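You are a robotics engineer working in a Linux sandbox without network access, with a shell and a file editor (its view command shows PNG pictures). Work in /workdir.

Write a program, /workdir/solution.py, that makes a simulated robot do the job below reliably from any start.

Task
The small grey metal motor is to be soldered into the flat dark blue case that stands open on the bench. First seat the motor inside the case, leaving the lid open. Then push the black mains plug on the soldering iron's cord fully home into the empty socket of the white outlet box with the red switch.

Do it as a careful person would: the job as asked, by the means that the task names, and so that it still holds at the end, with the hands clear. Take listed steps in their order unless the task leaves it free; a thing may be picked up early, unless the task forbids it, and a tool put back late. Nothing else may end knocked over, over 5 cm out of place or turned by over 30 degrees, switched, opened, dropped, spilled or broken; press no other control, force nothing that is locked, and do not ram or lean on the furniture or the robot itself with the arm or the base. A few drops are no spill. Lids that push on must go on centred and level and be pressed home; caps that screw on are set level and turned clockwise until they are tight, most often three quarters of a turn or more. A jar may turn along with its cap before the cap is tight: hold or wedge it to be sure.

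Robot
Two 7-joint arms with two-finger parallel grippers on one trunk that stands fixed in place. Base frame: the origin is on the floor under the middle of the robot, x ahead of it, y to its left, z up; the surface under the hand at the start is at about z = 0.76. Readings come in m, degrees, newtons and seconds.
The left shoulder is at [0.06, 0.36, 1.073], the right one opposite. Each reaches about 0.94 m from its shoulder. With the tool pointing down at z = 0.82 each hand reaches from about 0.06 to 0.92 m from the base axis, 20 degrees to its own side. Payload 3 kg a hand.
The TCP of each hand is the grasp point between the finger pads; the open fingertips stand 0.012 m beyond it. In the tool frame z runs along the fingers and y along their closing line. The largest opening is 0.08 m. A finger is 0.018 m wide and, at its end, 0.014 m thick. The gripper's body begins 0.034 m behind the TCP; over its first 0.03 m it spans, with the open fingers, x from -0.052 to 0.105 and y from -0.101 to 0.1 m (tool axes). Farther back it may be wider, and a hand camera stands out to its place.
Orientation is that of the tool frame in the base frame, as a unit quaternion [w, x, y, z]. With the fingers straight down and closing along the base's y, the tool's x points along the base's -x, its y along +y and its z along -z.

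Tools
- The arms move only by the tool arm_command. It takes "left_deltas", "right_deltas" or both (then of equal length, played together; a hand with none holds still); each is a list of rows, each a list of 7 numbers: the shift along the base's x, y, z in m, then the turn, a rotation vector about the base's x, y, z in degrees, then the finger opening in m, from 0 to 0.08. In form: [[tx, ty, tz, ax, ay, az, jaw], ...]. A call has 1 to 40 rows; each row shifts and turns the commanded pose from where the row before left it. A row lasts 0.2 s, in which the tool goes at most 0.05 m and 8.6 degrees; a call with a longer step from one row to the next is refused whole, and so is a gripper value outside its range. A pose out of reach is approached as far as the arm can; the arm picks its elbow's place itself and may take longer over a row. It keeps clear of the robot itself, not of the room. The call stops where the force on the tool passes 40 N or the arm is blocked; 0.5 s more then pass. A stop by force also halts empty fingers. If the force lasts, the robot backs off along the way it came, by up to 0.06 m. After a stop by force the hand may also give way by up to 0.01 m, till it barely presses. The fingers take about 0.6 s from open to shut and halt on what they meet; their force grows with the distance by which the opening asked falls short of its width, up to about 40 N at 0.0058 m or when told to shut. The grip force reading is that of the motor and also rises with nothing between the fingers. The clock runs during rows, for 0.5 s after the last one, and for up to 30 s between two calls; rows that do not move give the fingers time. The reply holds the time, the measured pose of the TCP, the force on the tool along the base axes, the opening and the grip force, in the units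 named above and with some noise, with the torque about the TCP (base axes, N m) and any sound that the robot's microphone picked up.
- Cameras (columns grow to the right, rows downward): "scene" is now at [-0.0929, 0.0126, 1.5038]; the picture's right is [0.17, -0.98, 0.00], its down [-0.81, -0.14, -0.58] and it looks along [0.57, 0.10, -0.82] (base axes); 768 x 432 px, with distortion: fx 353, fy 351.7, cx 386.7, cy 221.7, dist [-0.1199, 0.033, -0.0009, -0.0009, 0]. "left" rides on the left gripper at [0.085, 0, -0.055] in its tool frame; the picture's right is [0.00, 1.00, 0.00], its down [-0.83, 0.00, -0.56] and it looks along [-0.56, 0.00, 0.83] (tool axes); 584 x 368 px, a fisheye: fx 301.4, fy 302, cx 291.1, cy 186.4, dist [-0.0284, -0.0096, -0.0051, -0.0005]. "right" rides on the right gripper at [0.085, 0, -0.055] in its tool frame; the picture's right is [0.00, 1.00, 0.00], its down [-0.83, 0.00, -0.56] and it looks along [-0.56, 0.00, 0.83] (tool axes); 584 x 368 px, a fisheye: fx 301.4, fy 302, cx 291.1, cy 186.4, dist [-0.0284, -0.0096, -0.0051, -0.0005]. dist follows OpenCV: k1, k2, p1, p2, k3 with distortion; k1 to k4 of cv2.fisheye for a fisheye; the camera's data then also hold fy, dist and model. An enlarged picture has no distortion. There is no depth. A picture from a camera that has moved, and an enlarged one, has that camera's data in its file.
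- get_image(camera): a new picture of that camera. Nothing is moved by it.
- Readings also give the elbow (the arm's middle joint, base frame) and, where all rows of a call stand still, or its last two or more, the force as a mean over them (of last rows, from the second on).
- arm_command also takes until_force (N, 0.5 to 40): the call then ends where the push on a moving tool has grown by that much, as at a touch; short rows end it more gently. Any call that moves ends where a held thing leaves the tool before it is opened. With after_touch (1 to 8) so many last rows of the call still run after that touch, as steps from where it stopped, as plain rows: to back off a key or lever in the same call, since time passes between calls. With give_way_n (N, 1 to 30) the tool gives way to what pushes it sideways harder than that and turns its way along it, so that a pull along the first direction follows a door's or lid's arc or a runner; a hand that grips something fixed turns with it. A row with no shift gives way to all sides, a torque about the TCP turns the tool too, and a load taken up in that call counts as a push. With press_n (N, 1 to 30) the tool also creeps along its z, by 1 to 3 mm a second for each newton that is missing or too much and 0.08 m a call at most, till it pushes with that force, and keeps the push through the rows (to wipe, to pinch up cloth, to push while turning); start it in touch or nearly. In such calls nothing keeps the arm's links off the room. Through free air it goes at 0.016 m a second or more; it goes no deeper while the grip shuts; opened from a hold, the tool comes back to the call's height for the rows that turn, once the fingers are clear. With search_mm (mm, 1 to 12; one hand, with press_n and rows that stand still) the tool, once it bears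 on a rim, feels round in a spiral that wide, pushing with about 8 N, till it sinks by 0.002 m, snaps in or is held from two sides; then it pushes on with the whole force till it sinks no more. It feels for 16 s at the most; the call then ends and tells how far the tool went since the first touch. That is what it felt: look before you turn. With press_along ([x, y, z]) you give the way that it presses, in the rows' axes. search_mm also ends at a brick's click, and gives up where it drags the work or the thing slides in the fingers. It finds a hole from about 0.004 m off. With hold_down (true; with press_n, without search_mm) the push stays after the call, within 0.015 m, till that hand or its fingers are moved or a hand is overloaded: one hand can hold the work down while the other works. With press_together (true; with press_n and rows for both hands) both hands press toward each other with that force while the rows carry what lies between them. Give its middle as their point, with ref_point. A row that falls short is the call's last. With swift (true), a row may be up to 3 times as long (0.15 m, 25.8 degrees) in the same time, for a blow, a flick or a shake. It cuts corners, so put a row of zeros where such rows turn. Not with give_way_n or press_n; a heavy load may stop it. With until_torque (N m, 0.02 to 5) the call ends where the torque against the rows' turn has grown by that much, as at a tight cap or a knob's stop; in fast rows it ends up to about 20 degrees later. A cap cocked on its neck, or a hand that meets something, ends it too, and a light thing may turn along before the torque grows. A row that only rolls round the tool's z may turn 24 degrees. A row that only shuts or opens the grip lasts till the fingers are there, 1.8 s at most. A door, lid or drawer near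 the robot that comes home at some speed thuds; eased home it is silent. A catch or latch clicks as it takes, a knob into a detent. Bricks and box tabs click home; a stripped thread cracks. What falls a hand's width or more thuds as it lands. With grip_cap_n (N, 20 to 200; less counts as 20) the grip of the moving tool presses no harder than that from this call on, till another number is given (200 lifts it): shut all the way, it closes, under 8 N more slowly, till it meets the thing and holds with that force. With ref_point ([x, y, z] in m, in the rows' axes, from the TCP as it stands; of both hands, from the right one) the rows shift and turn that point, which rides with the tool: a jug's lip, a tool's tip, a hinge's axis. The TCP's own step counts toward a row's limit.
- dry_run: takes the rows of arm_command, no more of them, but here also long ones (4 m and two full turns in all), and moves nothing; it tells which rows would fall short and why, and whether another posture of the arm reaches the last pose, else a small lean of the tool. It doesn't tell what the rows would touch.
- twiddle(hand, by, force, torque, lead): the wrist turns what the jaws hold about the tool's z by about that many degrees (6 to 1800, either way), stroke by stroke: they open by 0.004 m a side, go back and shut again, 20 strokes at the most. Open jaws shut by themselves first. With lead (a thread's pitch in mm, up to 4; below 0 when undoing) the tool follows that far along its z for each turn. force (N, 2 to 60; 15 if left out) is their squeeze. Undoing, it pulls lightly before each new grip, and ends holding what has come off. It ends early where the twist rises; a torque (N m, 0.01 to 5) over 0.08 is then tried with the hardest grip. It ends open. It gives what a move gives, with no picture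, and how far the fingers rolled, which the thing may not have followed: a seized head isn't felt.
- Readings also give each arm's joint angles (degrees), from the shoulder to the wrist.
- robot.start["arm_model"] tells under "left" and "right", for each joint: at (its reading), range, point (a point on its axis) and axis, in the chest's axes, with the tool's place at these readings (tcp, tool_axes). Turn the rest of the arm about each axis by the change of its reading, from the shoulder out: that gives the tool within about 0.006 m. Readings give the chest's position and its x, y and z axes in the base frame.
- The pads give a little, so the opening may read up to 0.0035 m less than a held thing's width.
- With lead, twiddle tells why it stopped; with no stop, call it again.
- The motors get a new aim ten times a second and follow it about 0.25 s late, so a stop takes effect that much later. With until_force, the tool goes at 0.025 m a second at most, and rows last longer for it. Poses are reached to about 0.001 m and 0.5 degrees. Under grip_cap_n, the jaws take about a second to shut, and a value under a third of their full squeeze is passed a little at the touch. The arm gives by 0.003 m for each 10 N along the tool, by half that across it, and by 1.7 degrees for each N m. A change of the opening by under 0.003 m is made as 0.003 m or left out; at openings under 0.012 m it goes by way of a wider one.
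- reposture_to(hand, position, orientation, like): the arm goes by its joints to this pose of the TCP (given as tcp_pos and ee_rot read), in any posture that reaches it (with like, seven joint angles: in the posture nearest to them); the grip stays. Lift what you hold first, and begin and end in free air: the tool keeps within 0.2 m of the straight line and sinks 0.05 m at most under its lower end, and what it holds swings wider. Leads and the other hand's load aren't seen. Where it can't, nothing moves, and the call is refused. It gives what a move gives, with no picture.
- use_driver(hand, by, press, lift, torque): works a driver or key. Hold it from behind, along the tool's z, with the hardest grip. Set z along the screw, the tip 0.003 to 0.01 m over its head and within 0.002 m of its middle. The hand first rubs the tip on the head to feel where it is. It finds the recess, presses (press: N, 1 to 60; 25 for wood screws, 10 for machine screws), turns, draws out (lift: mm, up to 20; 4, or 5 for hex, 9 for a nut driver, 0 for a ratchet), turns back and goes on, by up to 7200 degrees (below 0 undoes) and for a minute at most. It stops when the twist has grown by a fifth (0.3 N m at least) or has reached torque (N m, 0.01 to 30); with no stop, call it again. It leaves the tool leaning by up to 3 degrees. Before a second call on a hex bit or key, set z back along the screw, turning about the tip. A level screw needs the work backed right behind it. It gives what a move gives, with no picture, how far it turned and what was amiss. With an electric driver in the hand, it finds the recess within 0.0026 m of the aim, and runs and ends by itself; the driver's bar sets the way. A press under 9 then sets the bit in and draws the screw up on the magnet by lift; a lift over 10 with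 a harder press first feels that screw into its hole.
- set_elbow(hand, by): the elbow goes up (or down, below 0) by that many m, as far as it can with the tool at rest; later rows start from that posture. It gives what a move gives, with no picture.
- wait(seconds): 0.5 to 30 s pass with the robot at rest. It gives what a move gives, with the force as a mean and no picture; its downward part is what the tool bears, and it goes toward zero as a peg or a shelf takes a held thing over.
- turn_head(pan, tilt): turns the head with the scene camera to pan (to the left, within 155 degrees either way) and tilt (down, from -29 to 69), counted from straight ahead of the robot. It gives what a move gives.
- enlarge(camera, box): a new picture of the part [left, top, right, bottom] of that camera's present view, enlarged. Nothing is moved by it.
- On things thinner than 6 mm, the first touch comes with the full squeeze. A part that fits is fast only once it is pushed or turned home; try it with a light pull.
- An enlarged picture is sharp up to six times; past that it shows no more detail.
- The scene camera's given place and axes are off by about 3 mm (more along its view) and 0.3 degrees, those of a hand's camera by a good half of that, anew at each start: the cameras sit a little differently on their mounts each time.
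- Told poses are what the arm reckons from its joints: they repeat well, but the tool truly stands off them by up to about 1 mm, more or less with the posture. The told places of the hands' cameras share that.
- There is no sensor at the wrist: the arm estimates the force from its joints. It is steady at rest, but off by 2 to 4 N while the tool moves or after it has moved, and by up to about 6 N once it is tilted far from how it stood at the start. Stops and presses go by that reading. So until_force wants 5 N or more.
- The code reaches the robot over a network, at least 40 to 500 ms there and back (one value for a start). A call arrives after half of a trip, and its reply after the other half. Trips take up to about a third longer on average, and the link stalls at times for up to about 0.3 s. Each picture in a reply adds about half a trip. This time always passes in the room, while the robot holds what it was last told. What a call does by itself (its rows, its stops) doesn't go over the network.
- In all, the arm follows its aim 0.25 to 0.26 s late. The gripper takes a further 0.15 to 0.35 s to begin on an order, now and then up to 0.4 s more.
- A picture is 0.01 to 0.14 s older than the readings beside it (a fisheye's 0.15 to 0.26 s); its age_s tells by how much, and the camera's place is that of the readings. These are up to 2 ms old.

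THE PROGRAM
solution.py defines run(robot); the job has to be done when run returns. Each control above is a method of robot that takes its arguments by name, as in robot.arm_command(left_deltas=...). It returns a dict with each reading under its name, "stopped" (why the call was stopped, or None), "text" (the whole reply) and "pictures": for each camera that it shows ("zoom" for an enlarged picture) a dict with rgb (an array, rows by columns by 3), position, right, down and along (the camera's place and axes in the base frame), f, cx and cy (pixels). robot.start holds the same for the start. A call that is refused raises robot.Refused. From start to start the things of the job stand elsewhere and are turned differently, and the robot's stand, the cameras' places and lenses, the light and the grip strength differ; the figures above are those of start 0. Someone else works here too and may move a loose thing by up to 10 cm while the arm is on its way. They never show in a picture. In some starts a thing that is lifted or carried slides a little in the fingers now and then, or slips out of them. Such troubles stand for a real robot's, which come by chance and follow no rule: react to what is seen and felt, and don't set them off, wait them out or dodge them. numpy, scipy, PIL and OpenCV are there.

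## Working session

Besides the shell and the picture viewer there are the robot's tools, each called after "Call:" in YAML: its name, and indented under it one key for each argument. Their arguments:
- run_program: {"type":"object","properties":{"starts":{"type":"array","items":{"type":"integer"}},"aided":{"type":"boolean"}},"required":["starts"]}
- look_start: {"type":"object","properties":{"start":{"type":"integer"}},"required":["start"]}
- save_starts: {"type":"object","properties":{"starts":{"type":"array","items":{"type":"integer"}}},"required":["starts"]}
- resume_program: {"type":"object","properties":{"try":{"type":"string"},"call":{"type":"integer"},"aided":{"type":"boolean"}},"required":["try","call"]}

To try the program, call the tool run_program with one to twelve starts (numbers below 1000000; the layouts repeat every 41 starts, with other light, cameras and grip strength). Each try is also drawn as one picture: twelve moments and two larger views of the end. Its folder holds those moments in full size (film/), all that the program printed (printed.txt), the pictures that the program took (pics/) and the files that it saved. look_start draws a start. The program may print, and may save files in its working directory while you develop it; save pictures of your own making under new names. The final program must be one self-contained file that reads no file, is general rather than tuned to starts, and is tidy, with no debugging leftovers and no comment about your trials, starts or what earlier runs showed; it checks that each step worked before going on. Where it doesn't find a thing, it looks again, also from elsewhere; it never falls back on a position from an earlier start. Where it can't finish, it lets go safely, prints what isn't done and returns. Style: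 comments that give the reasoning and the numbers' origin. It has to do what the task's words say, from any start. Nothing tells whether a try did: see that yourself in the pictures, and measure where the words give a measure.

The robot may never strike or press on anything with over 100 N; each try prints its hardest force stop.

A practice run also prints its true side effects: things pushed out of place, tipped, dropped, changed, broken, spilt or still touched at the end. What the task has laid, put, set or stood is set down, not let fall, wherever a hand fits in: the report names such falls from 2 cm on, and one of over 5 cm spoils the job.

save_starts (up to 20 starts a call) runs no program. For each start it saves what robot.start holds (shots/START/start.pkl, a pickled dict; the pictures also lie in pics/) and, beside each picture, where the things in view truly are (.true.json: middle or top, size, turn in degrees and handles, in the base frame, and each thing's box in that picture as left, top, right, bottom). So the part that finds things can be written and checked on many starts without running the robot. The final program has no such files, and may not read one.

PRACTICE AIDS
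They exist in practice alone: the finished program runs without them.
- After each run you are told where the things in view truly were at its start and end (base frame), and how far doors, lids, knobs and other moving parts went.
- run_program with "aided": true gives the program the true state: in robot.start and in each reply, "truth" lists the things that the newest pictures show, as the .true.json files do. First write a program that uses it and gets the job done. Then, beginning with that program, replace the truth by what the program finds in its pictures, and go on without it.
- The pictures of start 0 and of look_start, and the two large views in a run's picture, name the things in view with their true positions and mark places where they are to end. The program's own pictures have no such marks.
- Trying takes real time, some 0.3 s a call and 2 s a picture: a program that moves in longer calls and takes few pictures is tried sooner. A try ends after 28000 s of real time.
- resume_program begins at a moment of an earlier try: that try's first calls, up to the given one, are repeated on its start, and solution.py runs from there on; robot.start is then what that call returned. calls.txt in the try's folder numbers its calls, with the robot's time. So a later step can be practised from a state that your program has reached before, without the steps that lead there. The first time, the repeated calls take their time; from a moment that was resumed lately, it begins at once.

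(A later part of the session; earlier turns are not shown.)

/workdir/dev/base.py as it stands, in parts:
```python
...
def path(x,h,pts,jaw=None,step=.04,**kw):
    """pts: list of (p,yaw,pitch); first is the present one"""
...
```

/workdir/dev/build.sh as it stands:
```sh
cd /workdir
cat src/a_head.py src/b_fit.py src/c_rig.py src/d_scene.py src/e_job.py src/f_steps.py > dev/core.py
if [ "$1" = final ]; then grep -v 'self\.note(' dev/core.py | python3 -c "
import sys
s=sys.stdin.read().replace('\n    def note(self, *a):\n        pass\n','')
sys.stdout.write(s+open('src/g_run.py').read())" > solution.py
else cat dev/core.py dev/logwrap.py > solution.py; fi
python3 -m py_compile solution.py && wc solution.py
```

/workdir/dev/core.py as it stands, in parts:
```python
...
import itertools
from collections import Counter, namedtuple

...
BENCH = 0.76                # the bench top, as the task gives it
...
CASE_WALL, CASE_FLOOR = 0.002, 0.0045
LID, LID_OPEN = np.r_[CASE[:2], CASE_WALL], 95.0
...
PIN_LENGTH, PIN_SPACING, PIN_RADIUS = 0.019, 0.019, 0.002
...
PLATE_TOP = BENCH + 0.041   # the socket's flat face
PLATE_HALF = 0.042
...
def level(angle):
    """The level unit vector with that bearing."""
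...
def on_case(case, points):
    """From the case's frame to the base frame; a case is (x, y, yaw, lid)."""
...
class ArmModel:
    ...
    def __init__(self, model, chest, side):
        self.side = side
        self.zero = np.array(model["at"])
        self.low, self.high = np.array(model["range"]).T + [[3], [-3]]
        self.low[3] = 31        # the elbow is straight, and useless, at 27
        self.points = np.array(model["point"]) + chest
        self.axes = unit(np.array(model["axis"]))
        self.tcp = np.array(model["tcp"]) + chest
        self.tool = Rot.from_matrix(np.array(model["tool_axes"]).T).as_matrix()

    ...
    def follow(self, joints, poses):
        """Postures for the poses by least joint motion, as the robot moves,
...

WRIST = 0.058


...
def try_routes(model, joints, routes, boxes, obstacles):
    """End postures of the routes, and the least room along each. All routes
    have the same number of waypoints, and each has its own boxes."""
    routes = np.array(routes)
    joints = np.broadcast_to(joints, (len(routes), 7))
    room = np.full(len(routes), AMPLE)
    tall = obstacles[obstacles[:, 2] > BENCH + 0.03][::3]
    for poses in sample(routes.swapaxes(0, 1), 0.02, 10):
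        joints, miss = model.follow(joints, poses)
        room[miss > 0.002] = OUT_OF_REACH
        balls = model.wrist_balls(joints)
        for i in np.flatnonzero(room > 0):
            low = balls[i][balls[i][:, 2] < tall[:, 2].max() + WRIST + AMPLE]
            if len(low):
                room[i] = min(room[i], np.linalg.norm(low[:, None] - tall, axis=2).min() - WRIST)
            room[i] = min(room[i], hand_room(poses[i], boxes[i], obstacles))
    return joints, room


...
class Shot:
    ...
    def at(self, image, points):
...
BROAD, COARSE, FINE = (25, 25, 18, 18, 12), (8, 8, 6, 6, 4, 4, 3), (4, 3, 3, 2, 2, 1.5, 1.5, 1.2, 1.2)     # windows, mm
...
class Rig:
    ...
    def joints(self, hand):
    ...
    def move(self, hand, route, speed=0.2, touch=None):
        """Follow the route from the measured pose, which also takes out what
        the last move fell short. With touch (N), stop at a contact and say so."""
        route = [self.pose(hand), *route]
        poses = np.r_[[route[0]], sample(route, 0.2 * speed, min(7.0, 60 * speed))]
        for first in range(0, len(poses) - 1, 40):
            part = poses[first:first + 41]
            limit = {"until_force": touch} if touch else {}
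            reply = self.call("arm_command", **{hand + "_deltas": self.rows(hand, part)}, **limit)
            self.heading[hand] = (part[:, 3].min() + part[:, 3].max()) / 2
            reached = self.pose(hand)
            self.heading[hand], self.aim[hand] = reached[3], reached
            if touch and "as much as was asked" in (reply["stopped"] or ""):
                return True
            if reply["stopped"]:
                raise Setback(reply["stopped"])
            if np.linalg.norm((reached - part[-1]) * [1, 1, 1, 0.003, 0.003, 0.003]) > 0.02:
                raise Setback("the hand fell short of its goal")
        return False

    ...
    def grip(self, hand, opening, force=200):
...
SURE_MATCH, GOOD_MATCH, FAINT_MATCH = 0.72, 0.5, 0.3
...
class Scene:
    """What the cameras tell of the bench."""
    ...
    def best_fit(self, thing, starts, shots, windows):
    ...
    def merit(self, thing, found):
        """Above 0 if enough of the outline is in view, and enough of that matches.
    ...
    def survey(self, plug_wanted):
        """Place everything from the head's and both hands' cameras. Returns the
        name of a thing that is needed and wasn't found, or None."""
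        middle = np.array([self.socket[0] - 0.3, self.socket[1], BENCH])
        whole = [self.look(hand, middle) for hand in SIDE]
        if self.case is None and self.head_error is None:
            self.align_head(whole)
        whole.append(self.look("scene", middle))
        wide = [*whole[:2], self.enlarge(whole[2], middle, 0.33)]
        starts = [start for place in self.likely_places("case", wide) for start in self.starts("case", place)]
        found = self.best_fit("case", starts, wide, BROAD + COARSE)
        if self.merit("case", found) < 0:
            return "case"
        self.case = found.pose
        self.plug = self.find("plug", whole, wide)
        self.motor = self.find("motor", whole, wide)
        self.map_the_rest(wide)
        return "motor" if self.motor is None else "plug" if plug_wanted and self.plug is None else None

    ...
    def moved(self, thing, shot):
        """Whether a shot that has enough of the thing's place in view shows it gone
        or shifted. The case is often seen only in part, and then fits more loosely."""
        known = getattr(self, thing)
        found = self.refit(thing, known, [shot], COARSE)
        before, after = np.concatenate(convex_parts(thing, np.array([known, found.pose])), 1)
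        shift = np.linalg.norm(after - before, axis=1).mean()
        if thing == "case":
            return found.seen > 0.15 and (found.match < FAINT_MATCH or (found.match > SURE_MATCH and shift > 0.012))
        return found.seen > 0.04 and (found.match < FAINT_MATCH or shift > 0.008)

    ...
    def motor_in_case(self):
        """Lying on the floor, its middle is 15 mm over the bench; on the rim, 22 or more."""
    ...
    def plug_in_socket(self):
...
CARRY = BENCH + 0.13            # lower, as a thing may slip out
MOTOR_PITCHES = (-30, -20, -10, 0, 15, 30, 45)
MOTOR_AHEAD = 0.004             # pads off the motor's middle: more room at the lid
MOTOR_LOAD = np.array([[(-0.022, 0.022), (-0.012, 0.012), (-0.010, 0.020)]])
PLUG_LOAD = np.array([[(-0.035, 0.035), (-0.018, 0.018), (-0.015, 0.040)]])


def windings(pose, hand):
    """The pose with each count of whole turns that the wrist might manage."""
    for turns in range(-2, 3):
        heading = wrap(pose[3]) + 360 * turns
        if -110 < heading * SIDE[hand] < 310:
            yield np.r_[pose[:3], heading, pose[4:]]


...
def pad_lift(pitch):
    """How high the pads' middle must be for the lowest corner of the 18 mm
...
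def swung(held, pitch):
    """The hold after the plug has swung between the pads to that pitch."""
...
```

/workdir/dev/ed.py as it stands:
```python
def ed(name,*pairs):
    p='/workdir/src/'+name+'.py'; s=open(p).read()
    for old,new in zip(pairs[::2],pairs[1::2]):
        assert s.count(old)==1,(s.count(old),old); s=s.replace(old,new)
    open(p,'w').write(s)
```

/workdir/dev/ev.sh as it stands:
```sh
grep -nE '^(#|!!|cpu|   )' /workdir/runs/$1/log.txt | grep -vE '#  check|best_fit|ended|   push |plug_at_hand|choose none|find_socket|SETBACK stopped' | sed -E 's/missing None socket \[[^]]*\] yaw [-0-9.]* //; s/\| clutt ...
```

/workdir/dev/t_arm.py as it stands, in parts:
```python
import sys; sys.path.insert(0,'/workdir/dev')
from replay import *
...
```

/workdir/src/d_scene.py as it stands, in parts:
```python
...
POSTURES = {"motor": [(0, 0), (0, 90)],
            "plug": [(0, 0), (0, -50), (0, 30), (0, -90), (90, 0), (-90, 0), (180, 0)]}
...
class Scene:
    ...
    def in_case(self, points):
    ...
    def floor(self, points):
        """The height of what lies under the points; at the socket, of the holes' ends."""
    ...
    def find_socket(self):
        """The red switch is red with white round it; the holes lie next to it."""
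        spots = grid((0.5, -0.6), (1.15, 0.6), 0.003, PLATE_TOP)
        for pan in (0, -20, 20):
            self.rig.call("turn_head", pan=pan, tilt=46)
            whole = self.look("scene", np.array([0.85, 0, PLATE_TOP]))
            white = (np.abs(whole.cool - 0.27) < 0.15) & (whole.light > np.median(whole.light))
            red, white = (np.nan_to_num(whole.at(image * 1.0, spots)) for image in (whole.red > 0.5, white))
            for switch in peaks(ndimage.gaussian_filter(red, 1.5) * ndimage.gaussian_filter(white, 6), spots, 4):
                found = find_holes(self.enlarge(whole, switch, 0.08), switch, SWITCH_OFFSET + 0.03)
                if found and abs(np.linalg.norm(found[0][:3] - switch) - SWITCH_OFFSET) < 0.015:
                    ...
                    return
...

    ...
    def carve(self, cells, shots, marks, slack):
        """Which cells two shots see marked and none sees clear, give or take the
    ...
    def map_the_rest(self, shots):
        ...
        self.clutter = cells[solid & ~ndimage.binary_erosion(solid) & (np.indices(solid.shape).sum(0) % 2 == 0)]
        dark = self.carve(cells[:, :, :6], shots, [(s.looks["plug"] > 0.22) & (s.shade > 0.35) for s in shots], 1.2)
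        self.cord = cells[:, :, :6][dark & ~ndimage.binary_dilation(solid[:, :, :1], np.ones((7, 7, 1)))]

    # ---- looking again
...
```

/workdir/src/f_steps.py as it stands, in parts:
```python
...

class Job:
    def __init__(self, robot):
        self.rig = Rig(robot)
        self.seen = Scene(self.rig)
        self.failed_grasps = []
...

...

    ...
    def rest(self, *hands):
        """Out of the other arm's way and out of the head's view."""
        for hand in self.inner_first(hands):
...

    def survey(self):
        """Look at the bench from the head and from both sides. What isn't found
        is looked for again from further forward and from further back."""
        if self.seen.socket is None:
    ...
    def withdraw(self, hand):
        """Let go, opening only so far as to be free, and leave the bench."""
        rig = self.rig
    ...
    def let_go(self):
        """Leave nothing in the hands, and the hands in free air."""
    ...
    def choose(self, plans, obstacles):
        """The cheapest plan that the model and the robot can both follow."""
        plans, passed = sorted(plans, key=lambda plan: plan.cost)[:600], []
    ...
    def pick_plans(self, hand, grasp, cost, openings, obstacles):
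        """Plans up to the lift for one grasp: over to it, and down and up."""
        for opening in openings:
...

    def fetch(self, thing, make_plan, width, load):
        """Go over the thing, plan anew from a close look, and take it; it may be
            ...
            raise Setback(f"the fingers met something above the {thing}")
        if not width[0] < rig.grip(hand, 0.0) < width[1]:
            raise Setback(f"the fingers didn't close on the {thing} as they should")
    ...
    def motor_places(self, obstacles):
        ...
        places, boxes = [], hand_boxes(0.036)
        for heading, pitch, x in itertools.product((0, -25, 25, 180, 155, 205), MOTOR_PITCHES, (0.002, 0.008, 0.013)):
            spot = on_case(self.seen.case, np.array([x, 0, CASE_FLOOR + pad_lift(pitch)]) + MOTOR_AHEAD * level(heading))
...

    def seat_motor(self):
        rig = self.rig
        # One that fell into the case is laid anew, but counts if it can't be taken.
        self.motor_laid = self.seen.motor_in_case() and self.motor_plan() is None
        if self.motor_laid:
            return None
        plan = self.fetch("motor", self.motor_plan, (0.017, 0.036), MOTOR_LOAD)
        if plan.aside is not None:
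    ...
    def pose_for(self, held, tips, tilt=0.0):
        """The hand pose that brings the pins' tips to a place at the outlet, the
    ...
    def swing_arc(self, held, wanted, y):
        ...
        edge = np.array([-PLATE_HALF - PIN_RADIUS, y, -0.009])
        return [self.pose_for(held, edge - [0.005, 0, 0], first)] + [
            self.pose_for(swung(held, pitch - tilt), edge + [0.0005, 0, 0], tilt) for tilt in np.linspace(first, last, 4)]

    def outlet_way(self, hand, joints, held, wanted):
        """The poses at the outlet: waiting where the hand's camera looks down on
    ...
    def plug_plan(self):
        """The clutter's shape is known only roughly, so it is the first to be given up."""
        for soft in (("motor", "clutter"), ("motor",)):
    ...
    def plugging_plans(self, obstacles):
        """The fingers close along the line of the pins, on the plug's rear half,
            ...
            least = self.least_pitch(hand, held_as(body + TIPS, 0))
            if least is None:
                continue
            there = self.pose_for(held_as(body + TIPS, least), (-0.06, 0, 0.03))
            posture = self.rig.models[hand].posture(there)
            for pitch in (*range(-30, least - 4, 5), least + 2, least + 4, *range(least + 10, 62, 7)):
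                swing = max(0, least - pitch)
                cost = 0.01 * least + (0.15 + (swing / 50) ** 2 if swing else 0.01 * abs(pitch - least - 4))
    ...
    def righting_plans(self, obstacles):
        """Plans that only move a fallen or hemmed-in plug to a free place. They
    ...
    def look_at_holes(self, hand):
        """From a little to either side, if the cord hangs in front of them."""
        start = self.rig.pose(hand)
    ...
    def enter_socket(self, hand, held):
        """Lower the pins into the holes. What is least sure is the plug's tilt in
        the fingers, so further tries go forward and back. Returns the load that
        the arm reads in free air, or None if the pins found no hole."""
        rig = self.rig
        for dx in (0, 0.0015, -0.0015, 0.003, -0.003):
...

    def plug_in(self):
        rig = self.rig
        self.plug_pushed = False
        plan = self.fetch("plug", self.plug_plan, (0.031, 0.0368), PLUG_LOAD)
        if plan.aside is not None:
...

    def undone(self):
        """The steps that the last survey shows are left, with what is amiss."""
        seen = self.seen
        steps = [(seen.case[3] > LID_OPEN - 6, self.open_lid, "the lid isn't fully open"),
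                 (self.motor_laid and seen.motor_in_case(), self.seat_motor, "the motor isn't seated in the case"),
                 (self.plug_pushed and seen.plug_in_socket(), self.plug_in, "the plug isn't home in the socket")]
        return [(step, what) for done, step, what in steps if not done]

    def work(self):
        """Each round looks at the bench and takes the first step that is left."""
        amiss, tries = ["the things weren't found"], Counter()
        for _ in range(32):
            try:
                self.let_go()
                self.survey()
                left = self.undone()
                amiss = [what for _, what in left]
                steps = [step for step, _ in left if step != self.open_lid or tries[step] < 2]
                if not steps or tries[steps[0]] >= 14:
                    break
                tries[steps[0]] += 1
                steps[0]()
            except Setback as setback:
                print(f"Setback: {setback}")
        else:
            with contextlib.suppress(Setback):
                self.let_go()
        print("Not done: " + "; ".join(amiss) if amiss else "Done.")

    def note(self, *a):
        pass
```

View /workdir/runs/022_start28/film.png

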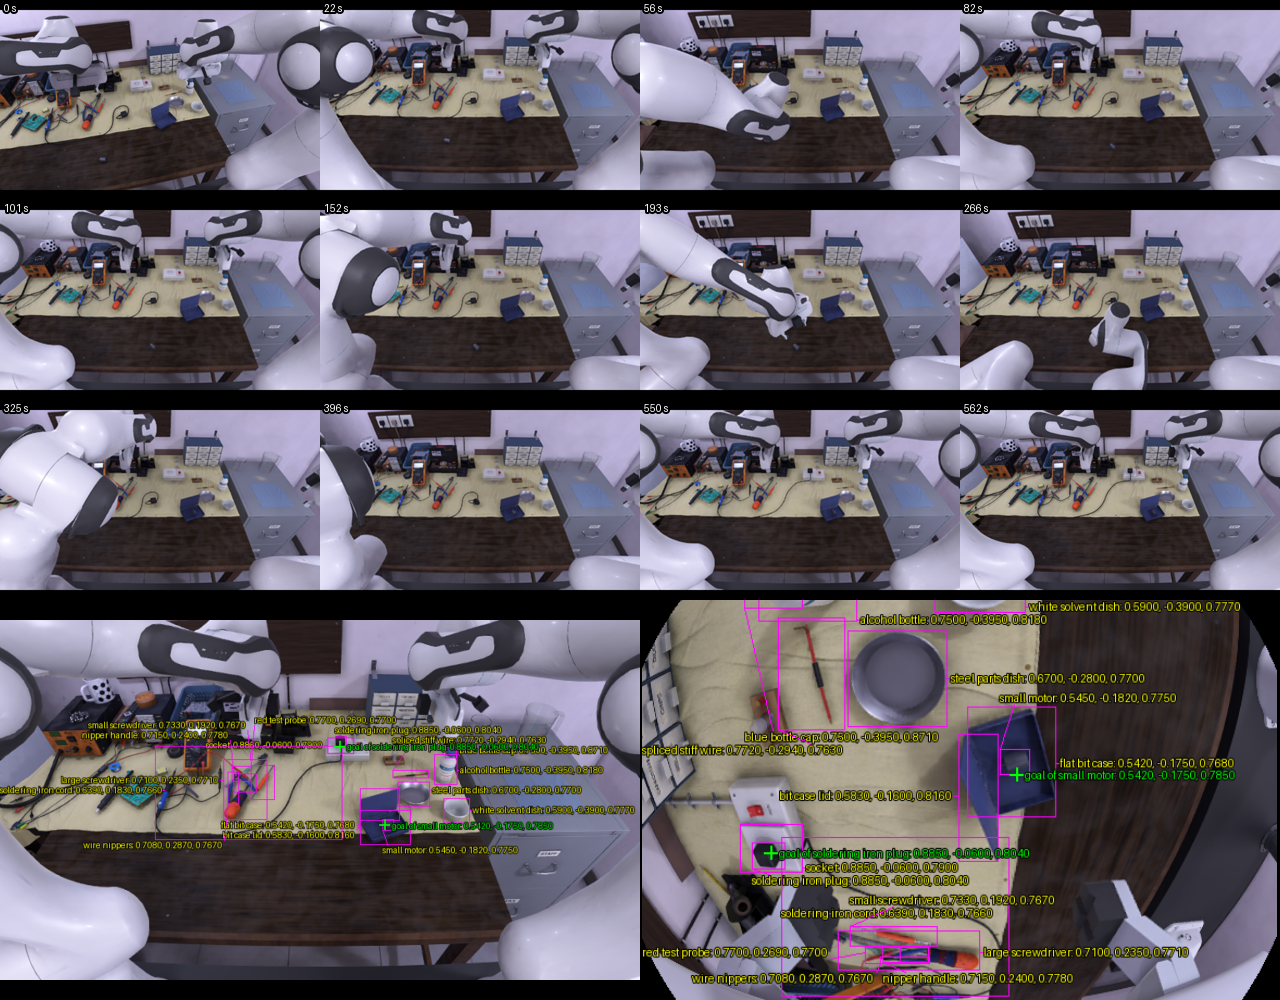

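```bash
cd /workdir && python3 - <<'EOF'
import sys; sys.path.insert(0,'/workdir/dev')
from ed import ed
ed('d_scene',
'''return found.seen > 0.15 and (found.match < FAINT_MATCH or (found.match > SURE_MATCH and shift > 0.012))''',
'''return found.seen > 0.25 and (found.match < FAINT_MATCH or (found.match > SURE_MATCH and shift > 0.012))''',
'''        found = self.best_fit("case", starts, wide, BROAD + COARSE)
        if self.merit("case", found) < 0:
''','''        found = starts and self.best_fit("case", starts, wide, BROAD + COARSE)
        if not found or self.merit("case", found) < 0:
''')
ed('a_head',
'''tall[:, 2].max() + WRIST''','''tall[:, 2].max(initial=0) + WRIST''')
s=open('/workdir/src/f_steps.py').read()
a=s.index('    def undone(self):'); b=s.index('    def note(self')
s=s[:a]+'''    def undone(self):
        """The steps that the last survey shows are left, with what is amiss."""
        seen = self.seen
        steps = [(seen.case[3] > LID_OPEN - 6, self.open_lid, "the lid isn't fully open"),
                 (self.motor_laid and seen.motor_in_case(), self.seat_motor, "the motor isn't seated in the case"),
                 (self.plug_pushed and seen.plug_in_socket(), self.plug_in, "the plug isn't home in the socket")]
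        return {step: what for done, step, what in steps if not done}

    def work(self):
        """Each round looks at the bench and takes the first step that is left. A plug
        that falls badly takes a few rounds to stand up again, hence its many tries.
        A lid that stays a little off its stop doesn't hold up the rest."""
        tries = {self.open_lid: 2, self.seat_motor: 10, self.plug_in: 16}
        left, blind_rounds = {self.survey: "the motor isn't seated and the plug isn't in"}, 0
        while blind_rounds < 4:
            try:
                blind_rounds += 1
                self.let_go()
                self.survey()
                left, blind_rounds = self.undone(), 0
                steps = [step for step in left if tries[step] or step != self.open_lid]
                if not steps or not tries[steps[0]]:
                    break
                tries[steps[0]] -= 1
                steps[0]()
            except (Setback, ValueError) as setback:        # the latter: nothing to choose from
                print(f"Setback: {setback}")
        else:
            with contextlib.suppress(Setback):
                self.let_go()
        print("Not done, as last seen: " + "; ".join(left.values()) if left else "Done.")

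'''+s[b:]
open('/workdir/src/f_steps.py','w').write(s)
ed('a_head','from collections import Counter, namedtuple','from collections import namedtuple')
EOF
bash dev/build.sh && python3 - <<'EOF'
import ast,re,collections
s=open('/workdir/dev/core.py').read()
t=ast.parse(s)
names=collections.Counter(n.id for n in ast.walk(t) if isinstance(n,ast.Name))+collections.Counter(n.attr for n in ast.walk(t) if isinstance(n,ast.Attribute))
for n in ast.walk(t):
    if isinstance(n,(ast.FunctionDef,ast.ClassDef)) and not names[n.name] and not n.name.startswith('__'): print('unused def',n.name)
    if isinstance(n,(ast.Import,ast.ImportFrom)):
        for a in n.names:
            if not names[a.asname or a.name]: print('unused import',a.name)
for k,v in names.items():
    if v==1 and k.isupper(): print('once',k)
# unused locals
for f in ast.walk(t):
    if isinstance(f,ast.FunctionDef):
        st={n.id for n in ast.walk(f) if isinstance(n,ast.Name) and isinstance(n.ctx,ast.Store)}|{a.arg for a in f.args.args}
        ld={n.id for n in ast.walk(f) if isinstance(n,ast.Name) and isinstance(n.ctx,ast.Load)}
        u=st-ld-{'_','self'}
        if u: print(f.name,u)
L=[(len(l),i+1) for i,l in enumerate(s.split('\n')) if len(l)>120]; print(L)
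EOF
```

```text
 1692 10676 89102 solution.py
unused def Job
unused def work
[(124, 697), (121, 771), (131, 838), (128, 850), (121, 1228), (122, 1322), (131, 1365), (123, 1433)]
```

```bash
cd /workdir && awk 'length>120{print FILENAME": "FNR": "$0}' src/*.py
```

```text
src/d_scene.py: 103:         return np.where(off < PLATE_HALF, PLATE_TOP - PIN_LENGTH * (off < 0.006), BENCH + CASE_FLOOR * self.in_case(points))
src/d_scene.py: 177:         poses = np.array([np.r_[place[:2], 0, yaw, posture] for posture in POSTURES[thing] for yaw in range(0, 360, 45)])
src/d_scene.py: 244:         values = np.array([shot.at(ndimage.maximum_filter(marked * 1.0, round(2 * slack * shot.looseness / shot.pixel) | 1), cells)
src/d_scene.py: 256:         solid = self.carve(cells, shots, [(s.cool > 0.24) | (np.abs(s.red - 0.1) > 0.27) | (s.shade > 0.9) for s in shots], 0.5)
src/f_steps.py: 212:             spot = on_case(self.seen.case, np.array([x, 0, CASE_FLOOR + pad_lift(pitch)]) + MOTOR_AHEAD * level(heading))
src/f_steps.py: 306:             self.pose_for(swung(held, pitch - tilt), edge + [0.0005, 0, 0], tilt) for tilt in np.linspace(first, last, 4)]
src/f_steps.py: 349:             plan = self.choose(self.plugging_plans(obstacles), obstacles) or self.choose(self.righting_plans(obstacles), obstacles)
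src/f_steps.py: 417:             way = least and self.outlet_way(hand, rig.joints(hand), held, held.pitch if held.pitch >= least else least + 5)
```

```bash
cd /workdir && python3 - <<'EOF'
import sys; sys.path.insert(0,'/workdir/dev')
from ed import ed
ed('d_scene',
'''        return np.where(off < PLATE_HALF, PLATE_TOP - PIN_LENGTH * (off < 0.006), BENCH + CASE_FLOOR * self.in_case(points))
''','''        on_plate = PLATE_TOP - PIN_LENGTH * (off < 0.006)
        return np.where(off < PLATE_HALF, on_plate, BENCH + CASE_FLOOR * self.in_case(points))
''',
'''        poses = np.array([np.r_[place[:2], 0, yaw, posture] for posture in POSTURES[thing] for yaw in range(0, 360, 45)])
''','''        poses = np.array([np.r_[place[:2], 0, yaw, posture]
                          for posture in POSTURES[thing] for yaw in range(0, 360, 45)])
''',
'''        values = np.array([shot.at(ndimage.maximum_filter(marked * 1.0, round(2 * slack * shot.looseness / shot.pixel) | 1), cells)
                           for shot, marked in zip(shots, marks)])
''','''        widths = [round(2 * slack * shot.looseness / shot.pixel) | 1 for shot in shots]
        values = np.array([shot.at(ndimage.maximum_filter(marked * 1.0, width), cells)
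                           for shot, marked, width in zip(shots, marks, widths)])
''',
'''        solid = self.carve(cells, shots, [(s.cool > 0.24) | (np.abs(s.red - 0.1) > 0.27) | (s.shade > 0.9) for s in shots], 0.5)
''','''        foreign = [(shot.cool > 0.24) | (np.abs(shot.red - 0.1) > 0.27) | (shot.shade > 0.9) for shot in shots]
        solid = self.carve(cells, shots, foreign, 0.5)
''',
'''        dark = self.carve(cells[:, :, :6], shots, [(s.looks["plug"] > 0.22) & (s.shade > 0.35) for s in shots], 1.2)
        self.cord = cells[:, :, :6][dark & ~ndimage.binary_dilation(solid[:, :, :1], np.ones((7, 7, 1)))]
''','''        low, grey = cells[:, :, :6], [(shot.looks["plug"] > 0.22) & (shot.shade > 0.35) for shot in shots]
        beside_clutter = ndimage.binary_dilation(solid[:, :, :1], np.ones((7, 7, 1)))
        self.cord = low[self.carve(low, shots, grey, 1.2) & ~beside_clutter]
''',
'''        """The red switch is red with white round it; the holes lie next to it."""''',
'''        """The switch is red with white round it; the holes lie next to it. The head
        looks at the far part of the bench, and to either side if need be."""''')
ed('f_steps',
'''            spot = on_case(self.seen.case, np.array([x, 0, CASE_FLOOR + pad_lift(pitch)]) + MOTOR_AHEAD * level(heading))
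            pose = np.r_[spot, self.seen.case[2] + heading, pitch, 0]
''','''            spot = np.array([x, 0, CASE_FLOOR + pad_lift(pitch)]) + MOTOR_AHEAD * level(heading)
            pose = np.r_[on_case(self.seen.case, spot), self.seen.case[2] + heading, pitch, 0]
''',
'''        return [self.pose_for(held, edge - [0.005, 0, 0], first)] + [
            self.pose_for(swung(held, pitch - tilt), edge + [0.0005, 0, 0], tilt) for tilt in np.linspace(first, last, 4)]
''','''        arc = [self.pose_for(swung(held, pitch - tilt), edge + [0.0005, 0, 0], tilt)
               for tilt in np.linspace(first, last, 4)]
        return [self.pose_for(held, edge - [0.005, 0, 0], first), *arc]
''',
'''            plan = self.choose(self.plugging_plans(obstacles), obstacles) or self.choose(self.righting_plans(obstacles), obstacles)
            if plan:
                return plan
''','''            for plans in (self.plugging_plans, self.righting_plans):
                if plan := self.choose(plans(obstacles), obstacles):
                    return plan
''',
'''            way = least and self.outlet_way(hand, rig.joints(hand), held, held.pitch if held.pitch >= least else least + 5)
            if not way:
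                break
''','''            if least is None:
                break
            way = self.outlet_way(hand, rig.joints(hand), held, held.pitch if held.pitch >= least else least + 5)
            if way is None:
                break
''',
'''        plan = self.fetch("motor", self.motor_plan, (0.017, 0.036), MOTOR_LOAD)''',
'''        plan = self.fetch("motor", self.motor_plan, MOTOR_GAPS, MOTOR_LOAD)''',
'''        plan = self.fetch("plug", self.plug_plan, (0.031, 0.0368), PLUG_LOAD)''',
'''        plan = self.fetch("plug", self.plug_plan, PLUG_GAPS, PLUG_LOAD)''',
'''    def fetch(self, thing, make_plan, width, load):''','''    def fetch(self, thing, make_plan, gaps, load):''',
'''if not width[0] < rig.grip(hand, 0.0) < width[1]:''','''if not gaps[0] < rig.grip(hand, 0.0) < gaps[1]:''',
'''        """Out of the other arm's way and out of the head's view."""''',
'''        """Beside the shoulders: out of the other arm's way and of the head's view."""''',
'''        """Look at the bench from the head and from both sides. What isn't found
        is looked for again from further forward and from further back."""''',
'''        """Look at the bench from the head and from both sides; from 0.3 m up, the
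        hands' cameras take in all of it. What isn't found is looked for again
        from further forward and from further back."""''',
'''        """Let go, opening only so far as to be free, and leave the bench."""''',
'''        """Let go, opening only by 6 mm a side, and leave the bench."""''',
'''        """The cheapest plan that the model and the robot can both follow."""''',
'''        """The cheapest plan that the model and the robot can both follow. Plans are
        rehearsed in batches, until none of the rest promises to be much cheaper."""''',
'''        """Plans up to the lift for one grasp: over to it, and down and up."""''',
'''        """Plans up to the lift for one grasp: over to it, and down and up. A narrow
        opening, a long way and a grasp like one that failed all add to the cost."""''',
'''        """Lower the pins into the holes. What is least sure is the plug's tilt in
        the fingers, so further tries go forward and back. Returns the load that
        the arm reads in free air, or None if the pins found no hole."""''',
'''        """Lower the pins into the holes. What is least sure is the plug's tilt in
        the fingers, so further tries go forward and back, by the play of a pin in
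        its hole. Returns the load that the arm reads in free air, or None if the
        pins sank less than the 3 mm that the arm may give on the plate."""''',
'''        """The clutter's shape is known only roughly, so it is the first to be given up."""''',
'''        """Straight to the socket if possible, else to a better place on the bench.
        The clutter's shape is known only roughly, so it may be given up."""''',
'''    def plug_in(self):
        rig = self.rig
''','''    def plug_in(self):
        """Take the plug to the outlet, set it in the holes and press it home."""
        rig = self.rig
''',
'''    def seat_motor(self):
        rig = self.rig
''','''    def seat_motor(self):
        """Carry the motor to the case and lower it until it touches the floor."""
        rig = self.rig
''',
'''        """From a little to either side, if the cord hangs in front of them."""''',
'''        """Place the holes; from a little to either side, if the cord hides them."""''')
ed('e_job',
'''MOTOR_LOAD = np.array([[(-0.022, 0.022), (-0.012, 0.012), (-0.010, 0.020)]])
PLUG_LOAD = np.array([[(-0.035, 0.035), (-0.018, 0.018), (-0.015, 0.040)]])
''','''
# A box in the tool frame round each thing, however it is held, and the gaps that
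# the fingers may read on it: its widths, less the 3.5 mm that the pads give.
MOTOR_LOAD = np.array([[(-0.022, 0.022), (-0.012, 0.012), (-0.010, 0.020)]])
PLUG_LOAD = np.array([[(-0.035, 0.035), (-0.018, 0.018), (-0.015, 0.040)]])
MOTOR_GAPS, PLUG_GAPS = (0.017, 0.036), (0.031, 0.0368)
''',
'''MOTOR_PITCHES = (-30, -20, -10, 0, 15, 30, 45)
''','''PITCHES = (-30, -20, -10, 0, 15, 30, 45)        # further back, the camera meets the bench
''',
'''    """The pose with each count of whole turns that the wrist might manage."""''',
'''    """The pose with each count of whole turns that the wrist, helped by the
    arm, might manage; the model has the last word."""''',
'''class Job:
    def''','''class Job:
    """The steps of the job, and the rounds of looking and doing that lead through them."""

    def''')
import re
s=open('src/f_steps.py').read().replace('MOTOR_PITCHES','PITCHES'); open('src/f_steps.py','w').write(s)
ed('a_head',
'''WRIST = 0.058
''','''WRIST = 0.058           # measured from pictures of the arm
''',
'''        self.low, self.high = np.array(model["range"]).T + [[3], [-3]]
''','''        self.low, self.high = np.array(model["range"]).T + [[3], [-3]]      # 3 degrees to spare
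''')
ed('c_rig',
'''        """Follow the route from the measured pose, which also takes out what
        the last move fell short. With touch (N), stop at a contact and say so."""''',
'''        """Follow the route from the measured pose, which also takes out what the
        last move fell short. With touch (N), stop at a contact and say so. A row
        lasts 0.2 s and may turn 8.6 degrees; a call takes 40 of them."""''')
EOF
bash dev/build.sh; awk 'length>120{print FILENAME": "FNR": "$0}' src/*.py
```

```text
 1708 10820 90003 solution.pyTraceback (most recent call last):
  File "<stdin>", line 104, in <module>
  File "/workdir/dev/ed.py", line 4, in ed
    assert s.count(old)==1,(s.count(old),old); s=s.replace(old,new)
           ^^^^^^^^^^^^^^^
AssertionError: (0, 'class Job:\n    def')
```

```bash
cd /workdir && python3 - <<'EOF'
import sys; sys.path.insert(0,'/workdir/dev')
from ed import ed
ed('e_job',
'''MOTOR_LOAD = np.array([[(-0.022, 0.022), (-0.012, 0.012), (-0.010, 0.020)]])
PLUG_LOAD = np.array([[(-0.035, 0.035), (-0.018, 0.018), (-0.015, 0.040)]])
''','''
# A box in the tool frame round each thing, however it is held, and the gaps that
# the fingers may read on it: its widths, less the 3.5 mm that the pads give.
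MOTOR_LOAD = np.array([[(-0.022, 0.022), (-0.012, 0.012), (-0.010, 0.020)]])
PLUG_LOAD = np.array([[(-0.035, 0.035), (-0.018, 0.018), (-0.015, 0.040)]])
MOTOR_GAPS, PLUG_GAPS = (0.017, 0.036), (0.031, 0.0368)
''',
'''MOTOR_PITCHES = (-30, -20, -10, 0, 15, 30, 45)
''','''PITCHES = (-30, -20, -10, 0, 15, 30, 45)        # further back, the camera meets the bench
''',
'''    """The pose with each count of whole turns that the wrist might manage."""''',
'''    """The pose with each count of whole turns that the wrist, helped by the
    arm, might manage; the model has the last word."""''')
ed('f_steps','''class Job:
    def''','''class Job:
    """The steps of the job, and the rounds of looking and doing that lead through them."""

    def''')
s=open('src/f_steps.py').read().replace('MOTOR_PITCHES','PITCHES'); open('src/f_steps.py','w').write(s)
ed('a_head',
'''WRIST = 0.058
''','''WRIST = 0.058           # measured from pictures of the arm
''',
'''        self.low, self.high = np.array(model["range"]).T + [[3], [-3]]
''','''        self.low, self.high = np.array(model["range"]).T + [[3], [-3]]      # 3 degrees to spare
''')
ed('c_rig',
'''        """Follow the route from the measured pose, which also takes out what
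        the last move fell short. With touch (N), stop at a contact and say so."""''',
'''        """Follow the route from the measured pose, which also takes out what the
        last move fell short. With touch (N), stop at a contact and say so. A row
        lasts 0.2 s and may turn 8.6 degrees; a call takes 40 of them."""''')
EOF
bash dev/build.sh; awk 'length>120{print FILENAME": "FNR": "$0}' src/*.py; grep -n MOTOR_PITCHES src/*.py
# offline check: the edited core must repeat a recorded try call for call
for r in 022_start28 022_start19; do python3 dev/replay.py $r 2>&1 | tail -2; done
```

```text
 1716 10924 90541 solution.py
Setback: stopped in row 6 (right hand): the held thing left the tool; the commanded pose is now the measured one
pushed 0.804 True; Done.
pushed 0.804 True; Done.
```

```bash
cd /workdir && cp dev/core.py dev/cores/023.py && cat >> solution.py <<'EOF'

# test: pretend that the first views of each survey show nothing
_sv=Scene.survey; CNT=[0,0]
def _fake(s,**k):
    r=_sv(s,**k); CNT[0]+=1
    if CNT[0]<=(2,1,2,1,2,1,0,0,0,0,0,0,0,0,0,0,0,0,0)[CNT[1]]: return r or 'motor'
    CNT[0]=0; CNT[1]+=1
    return r
Scene.survey=_fake
EOF
```

```text
(no output)
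```

Call:
run_program:
  starts: [44,64,49]
  aided: true

```text
start 44: the program ran to its end; ended at 198 s after 194 calls; force stops 0; side effects: none; picture: runs/023_start44/film.png
truly, at the start (base frame, m): small motor middle [0.41, -0.085, 0.77], turned 134.0 degrees; flat bit case middle [0.543, 0.12, 0.768], turned -107.0 degrees; soldering iron plug middle [0.68, 0.006, 0.781], turned -123.0 degrees; socket middle [0.885, 0.04, 0.79], turned -90.0 degrees; bit case lid middle [0.556, 0.162, 0.816], turned to 95.0 degrees (shut 0.0, open 95.0); large screwdriver middle [0.71, 0.335, 0.771], turned -15.0 degrees; soldering iron cord middle [0.594, 0.283, 0.765]; nipper handle middle [0.715, 0.34, 0.778], turned to 29.8 degrees (shut 0.0, open 30.0); small screwdriver middle [0.733, 0.292, 0.767], turned -18.0 degrees; wire nippers middle [0.708, 0.387, 0.767], turned 5.0 degrees; red test probe middle [0.77, 0.368, 0.77], turned -137.0 degrees; old toothbrush middle [0.793, 0.354, 0.767], turned -37.0 degrees; black test probe middle [0.759, 0.439, 0.766], turned 10.0 degrees; blue bottle cap middle [0.75, -0.295, 0.871], turned -90.0 degrees; red meter plug middle [0.781, 0.492, 0.793], turned -87.0 degrees; black meter plug middle [0.78, 0.51, 0.793], turned -87.0 degrees
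truly, at the end (base frame, m): small motor middle [0.536, 0.128, 0.775], turned 163.0 degrees; flat bit case middle [0.543, 0.12, 0.768], turned -107.0 degrees; soldering iron plug middle [0.885, 0.04, 0.804], turned -90.0 degrees; socket middle [0.885, 0.04, 0.79], turned -90.0 degrees; bit case lid middle [0.556, 0.162, 0.816], turned to 95.0 degrees (shut 0.0, open 95.0); white solvent dish middle [0.59, -0.29, 0.777], turned -90.0 degrees; soldering iron cord middle [0.625, 0.288, 0.767]; large screwdriver middle [0.71, 0.335, 0.771], turned -15.0 degrees; steel parts dish middle [0.67, -0.18, 0.77], turned -90.0 degrees; blue bottle cap middle [0.75, -0.295, 0.871], turned -90.0 degrees; nipper handle middle [0.715, 0.34, 0.778], turned to 29.8 degrees (shut 0.0, open 30.0); wire nippers middle [0.708, 0.387, 0.767], turned 5.0 degrees; small screwdriver middle [0.733, 0.292, 0.767], turned -18.0 degrees; alcohol bottle middle [0.75, -0.295, 0.818], turned -90.0 degrees; spliced stiff wire middle [0.772, -0.194, 0.763], turned -82.0 degrees; red test probe middle [0.77, 0.368, 0.77], turned -137.0 degrees
truly, parts that move: bit case lid turns from 0 (shut) to 95 (open) degrees: 95 at the start, 95 to 95 on the way, 95 at the end; nipper handle turns from 0 (shut) to 30 (open) degrees: 29.8 at the start, 29.8 to 29.8 on the way, 29.8 at the end; tweezer leaf turns from 0 (shut) to 3 (open) degrees: 3.2 at the start, 3.2 to 3.2 on the way, 3.2 at the end; iron temperature wheel turns from -125 (shut) to 125 (open) degrees: 25 at the start, 25 to 25 on the way, 25 at the end; bench outlet switch turns from -12 (shut) to 12 (open) degrees: -12 at the start, -12 to -12 on the way, -12 at the end; cells drawer slides from 0 (shut) to 105 (open) mm: 0 at the start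, 0 to 0 on the way, 0 at the end; stand solder reel turns from -720 (shut) to 720 (open) degrees: 0 at the start, 0 to 0 on the way, 0 at the end; salvage drawer slides from 0 (shut) to 105 (open) mm: 0 at the start, 0 to 0 on the way, 0 at the end
pushed 0.804 True; Done.

start 64: the program ran to its end; ended at 1000 s after 827 calls; force stops 0; side effects: none; picture: runs/023_start64/film.png
truly, at the start (base frame, m): small motor middle [0.658, 0.058, 0.77], turned -28.0 degrees; flat bit case middle [0.799, 0.051, 0.768], turned 66.0 degrees; soldering iron plug middle [0.672, 0.144, 0.781], turned -66.0 degrees; socket middle [0.935, 0.09, 0.79], turned -90.0 degrees; blue bottle cap middle [0.8, -0.245, 0.871], turned -90.0 degrees; soldering iron cord middle [0.628, 0.331, 0.765]; white solvent dish middle [0.64, -0.24, 0.777], turned -90.0 degrees; alcohol bottle middle [0.8, -0.245, 0.818], turned -90.0 degrees; large screwdriver middle [0.76, 0.385, 0.771], turned -15.0 degrees; steel parts dish middle [0.72, -0.13, 0.77], turned -90.0 degrees; spliced stiff wire middle [0.822, -0.144, 0.763], turned -82.0 degrees; small screwdriver middle [0.783, 0.342, 0.767], turned -18.0 degrees; nipper handle middle [0.766, 0.39, 0.778], turned to 29.8 degrees (shut 0.0, open 30.0); bit case lid middle [0.781, 0.011, 0.816], turned to 95.0 degrees (shut 0.0, open 95.0); wire nippers middle [0.758, 0.437, 0.767], turned 5.0 degrees; test lamp middle [0.89, -0.095, 0.784], turned -85.0 degrees
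truly, at the end (base frame, m): small motor middle [0.818, 0.051, 0.775], turned -87.0 degrees; flat bit case middle [0.799, 0.051, 0.768], turned 66.0 degrees; soldering iron plug middle [0.935, 0.09, 0.804], turned -90.0 degrees; socket middle [0.935, 0.09, 0.79], turned -90.0 degrees; blue bottle cap middle [0.8, -0.245, 0.871], turned -90.0 degrees; steel parts dish middle [0.72, -0.13, 0.77], turned -90.0 degrees; large screwdriver middle [0.76, 0.385, 0.771], turned -15.0 degrees; soldering iron cord middle [0.681, 0.196, 0.775]; bit case lid middle [0.781, 0.011, 0.816], turned to 95.0 degrees (shut 0.0, open 95.0); white solvent dish middle [0.64, -0.24, 0.777], turned -90.0 degrees; nipper handle middle [0.766, 0.39, 0.778], turned to 29.8 degrees (shut 0.0, open 30.0); alcohol bottle middle [0.8, -0.245, 0.818], turned -90.0 degrees; small screwdriver middle [0.783, 0.342, 0.767], turned -18.0 degrees; wire nippers middle [0.758, 0.437, 0.767], turned 5.0 degrees; spliced stiff wire middle [0.822, -0.144, 0.763], turned -82.0 degrees; red test probe middle [0.82, 0.419, 0.77], turned -138.0 degrees
truly, parts that move: nipper handle turns from 0 (shut) to 30 (open) degrees: 29.8 at the start, 29.8 to 29.8 on the way, 29.8 at the end; bit case lid turns from 0 (shut) to 95 (open) degrees: 95 at the start, 95 to 95 on the way, 95 at the end; iron temperature wheel turns from -125 (shut) to 125 (open) degrees: 25 at the start, 25 to 25 on the way, 25 at the end; bench outlet switch turns from -12 (shut) to 12 (open) degrees: -12 at the start, -12 to -12 on the way, -12 at the end; stand solder reel turns from -720 (shut) to 720 (open) degrees: 0 at the start, 0 to 0 on the way, 0 at the end; tweezer leaf turns from 0 (shut) to 3 (open) degrees: 3.2 at the start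, 3.2 to 3.2 on the way, 3.2 at the end; cells drawer slides from 0 (shut) to 105 (open) mm: 0 at the start, 0 to 0 on the way, 0 at the end; salvage drawer slides from 0 (shut) to 105 (open) mm: 0 at the start, 0 to 0 on the way, 0 at the end
Setback: the plug can't be brought to an angle that reaches the socket
Setback: the fingers didn't close on the plug as they should
Setback: the fingers didn't close on the plug as they should
Setback: the fingers didn't close on the plug as they should
Setback: the fingers didn't close on the plug as they should
Setback: the fingers didn't close on the plug as they should
Setback: the plug can't be brought to an angle that reaches the socket
pushed 0.804 True; Done.

start 49: the program ran to its end; ended at 232 s after 184 calls; force stops 0; side effects: none; picture: runs/023_start49/film.png
truly, at the start (base frame, m): small motor middle [0.676, 0.219, 0.77], turned 176.0 degrees; flat bit case middle [0.571, 0.004, 0.768], turned 169.0 degrees; soldering iron plug middle [0.659, 0.088, 0.781], turned 145.0 degrees; socket middle [0.885, 0.09, 0.79], turned -90.0 degrees; blue bottle cap middle [0.75, -0.245, 0.871], turned -90.0 degrees; alcohol bottle middle [0.75, -0.245, 0.818], turned -90.0 degrees; white solvent dish middle [0.59, -0.24, 0.777], turned -90.0 degrees; steel parts dish middle [0.67, -0.13, 0.77], turned -90.0 degrees; bit case lid middle [0.614, -0.005, 0.816], turned to 95.0 degrees (shut 0.0, open 95.0); spliced stiff wire middle [0.772, -0.144, 0.763], turned -82.0 degrees; soldering iron cord middle [0.607, 0.347, 0.765]; test lamp middle [0.84, -0.095, 0.784], turned -85.0 degrees; large screwdriver middle [0.71, 0.385, 0.771], turned -15.0 degrees; nipper handle middle [0.716, 0.39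, 0.778], turned to 29.8 degrees (shut 0.0, open 30.0); small screwdriver middle [0.733, 0.342, 0.767], turned -18.0 degrees; wire nippers middle [0.708, 0.437, 0.767], turned 5.0 degrees
truly, at the end (base frame, m): small motor middle [0.576, 0.005, 0.775], turned -12.0 degrees; flat bit case middle [0.571, 0.004, 0.768], turned 169.0 degrees; soldering iron plug middle [0.885, 0.09, 0.804], turned -90.0 degrees; socket middle [0.885, 0.09, 0.79], turned -90.0 degrees; bit case lid middle [0.614, -0.005, 0.816], turned to 95.0 degrees (shut 0.0, open 95.0); white solvent dish middle [0.59, -0.24, 0.777], turned -90.0 degrees; soldering iron cord middle [0.628, 0.313, 0.772]; large screwdriver middle [0.71, 0.385, 0.771], turned -15.0 degrees; steel parts dish middle [0.67, -0.13, 0.77], turned -90.0 degrees; blue bottle cap middle [0.75, -0.245, 0.871], turned -90.0 degrees; nipper handle middle [0.716, 0.39, 0.778], turned to 29.8 degrees (shut 0.0, open 30.0); wire nippers middle [0.708, 0.437, 0.767], turned 5.0 degrees; alcohol bottle middle [0.75, -0.245, 0.818], turned -90.0 degrees; small screwdriver middle [0.733, 0.342, 0.767], turned -18.0 degrees; spliced stiff wire middle [0.772, -0.144, 0.763], turned -82.0 degrees; red test probe middle [0.77, 0.418, 0.77], turned -138.0 degrees
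truly, parts that move: bit case lid turns from 0 (shut) to 95 (open) degrees: 95 at the start, 95 to 95 on the way, 95 at the end; nipper handle turns from 0 (shut) to 30 (open) degrees: 29.8 at the start, 29.8 to 29.8 on the way, 29.8 at the end; tweezer leaf turns from 0 (shut) to 3 (open) degrees: 3.2 at the start, 3.2 to 3.2 on the way, 3.2 at the end; bench outlet switch turns from -12 (shut) to 12 (open) degrees: -12 at the start, -12 to -12 on the way, -12 at the end; cells drawer slides from 0 (shut) to 105 (open) mm: 0 at the start, 0 to 0 on the way, 0 at the end; stand solder reel turns from -720 (shut) to 720 (open) degrees: 0 at the start, 0 to 0 on the way, 0 at the end; salvage drawer slides from 0 (shut) to 105 (open) mm: 0 at the start, 0 to 0 on the way, 0 at the end; sleeves drawer slides from 0 (shut) to 105 (open) mm: 0 at the start, 0 to 0 on the way, 0 at the end
pushed 0.804 True; Done.
```

```bash
cd /workdir && bash dev/ev.sh 023_start64 | cut -c1-175 | awk '!/# survey \|/ || 1' | sed -E 's/M \[[^|]*\| //' | head -120
```

```text
9:# survey | P [1.3, 0.3, 0.6] yaw -0.2 tilt 0,-1/1 
15:# survey | P [0.8, 0.5, 0.6] yaw -0.2 tilt 0,-1/1 
21:# survey | P [2.6, 0.2, 0.6] yaw -0.3 tilt 0,-1/1 
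25:# choose left 2.51 0.04 [152. -10.] [ 91. -20.] aside None 0.8s
29:# choose left 2.39 0.04 [152. -10.] [ 91. -20.] aside None 0.6s
52:# survey | P [1.2, 0.5, 0.7] yaw -0.1 tilt 0,-1/1 
58:# survey | P [0.6, 0.3, 0.7] yaw -0.3 tilt 0,-1/1 
62:# choose left 0.91 0.05 [24. 52.] [ 0. 53.] aside None 1.5s
66:# choose left 0.79 0.05 [24. 52.] [ 0. 53.] aside None 1.2s
79:# held_plug tips [-17.1, 0.1, 28.4] pitch 53.5
80:# plug_in [] SETBACK the plug can't be brought to an angle that reaches the socket
82:# choose left -4.26 0.0 False [-0. 53.] aside None 0.2s
94:# survey | P [2.6, 1.7, -0.3] yaw 23.1 tilt -89,-4/90 
100:# survey | P [1.7, 1.6, -0.3] yaw 29.0 tilt -91,-10/90 
106:# survey | P [5.9, 1.1, -0.5] yaw 16.0 tilt -89,3/90 
111:# choose left 0.49 0.05 [101. -10.] [101. -10.] aside ((89.84), 55) 0.4s
116:# choose left 0.37 0.05 [101. -10.] [101. -10.] aside ((89.87), 55) 0.3s
124:# choose left -4.30 0.0 False [90. 55.] aside None 0.2s
136:# survey | P [0.6, 0.6, -1.0] yaw -0.4 tilt 67,-30/69 
142:# survey | P [-0.5, 0.6, -1.4] yaw -0.7 tilt 67,-31/69 
147:# choose left 0.23 0.05 [251.   0.] [251.   0.] aside ((279.40), 55) 0.6s
152:# choose left 0.10 0.05 [251.   0.] [251.   0.] aside ((279.39), 55) 0.6s
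160:# choose left -4.89 0.0 False [279.  55.] aside None 0.1s
172:# survey | P [0.1, -0.5, -1.5] yaw 25.9 tilt 80,-64/90 
178:# survey | P [-1.0, -0.5, -2.7] yaw 60.8 tilt 85,-27/90 
184:# survey | P [2.3, -0.9, -1.1] yaw 14.6 tilt 79,-75/90 
189:# choose left 0.39 0.05 [-86. -20.] [-86. -20.] aside ((-79.77), 55) 0.7s
194:# choose left 0.29 0.05 [-85. -20.] [-85. -20.] aside ((-79.35), 55) 0.7s
202:# choose left -4.93 0.0 False [-79.  55.] aside None 0.1s
217:# survey missing plug
226:# survey | P [1.9, -1.6, 0.5] yaw -24.5 tilt 4,-89/90 
231:# choose left 0.60 0.05 [260. -10.] [260. -10.] aside ((-4.07), 55) 0.8s
236:# choose left 0.43 0.05 [258. -10.] [258. -10.] aside ((-1.06), 55) 0.7s
243:# plug_in [] SETBACK the fingers didn't close on the plug as they should
256:# survey missing plug
266:# survey | P [1.0, -1.4, 1.7] yaw -86.0 tilt 13,-85/90 
271:# choose left 0.63 0.05 [-93. -10.] [-93. -10.] aside ((-11.81), 55) 0.7s
276:# choose left 0.40 0.05 [-97. -20.] [-97. -20.] aside ((-1.41), 55) 0.7s
283:# plug_in [] SETBACK the fingers didn't close on the plug as they should
296:# survey missing plug
306:# survey | P [2.7, -1.2, 1.7] yaw -97.1 tilt 5,-92/90 
311:# choose left 0.57 0.05 [268. -10.] [268. -10.] aside ((-5.06), 55) 0.7s
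316:# choose left 0.53 0.05 [269. -10.] [269. -10.] aside ((-1.95), 55) 0.6s
323:# plug_in [] SETBACK the fingers didn't close on the plug as they should
336:# survey missing plug
346:# survey | P [1.9, -1.4, 1.9] yaw -98.7 tilt 5,-93/90 
351:# choose right 0.76 0.05 [-91.   0.] [-91.   0.] aside ((-4.65), 55) 0.6s
356:# choose right 0.61 0.05 [-90.   0.] [-90.   0.] aside ((-3.41), 55) 0.6s
363:# plug_in [] SETBACK the fingers didn't close on the plug as they should
376:# survey missing plug
382:# survey | P [0.9, -1.2, 0.2] yaw -90.8 tilt 4,-88/90 
387:# choose right 0.40 0.05 [-81. -20.] [-81. -20.] aside ((-3.89), 55) 0.9s
392:# choose right 0.28 0.05 [-81. -20.] [-81. -20.] aside ((-2.24), 55) 0.6s
399:# plug_in [] SETBACK the fingers didn't close on the plug as they should
412:# survey missing plug
418:# survey | P [-0.3, -1.5, 0.0] yaw -2.7 tilt 90,-3/90 
423:# choose right 0.43 0.05 [-76. -30.] [-76. -30.] aside ((-90.18), 55) 0.9s
428:# choose right 0.31 0.05 [-76. -30.] [-76. -30.] aside ((-90.14), 55) 0.5s
436:# choose right -4.87 0.0 False [-90.  55.] aside None 0.2s
451:# survey | P [1.3, -2.4, 1.2] yaw 3.3 tilt -4,-48/50 
455:# choose left 1.39 0.05 [-74.  -3.] [-0. 45.] aside None 0.7s
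459:# choose left 0.83 0.05 [-76.  -2.] [-0. 45.] aside None 0.9s
472:# held_plug tips [-17.3, -0.4, 32.1] pitch 48.7
473:# plug_in [] SETBACK the plug can't be brought to an angle that reaches the socket
475:# choose left -5.16 0.0 False [-0. 45.] aside None 0.2s
489:# survey | P [1.7, 1.4, 0.2] yaw -0.0 tilt 1,-50/50 
493:# choose left 0.72 0.05 [ 5. -4.] [-0. 46.] aside None 0.4s
497:# choose left 0.60 0.05 [ 5. -4.] [-0. 46.] aside None 0.3s
510:# held_plug tips [-14.7, 0.4, 31.7] pitch 46.5
516:   enter 0.0 0.00
531:   pushed 1.0
540:# survey | P [2.9, 0.5, 0.3] yaw 0.1 tilt -1,0/1 
542:cpu 252
```

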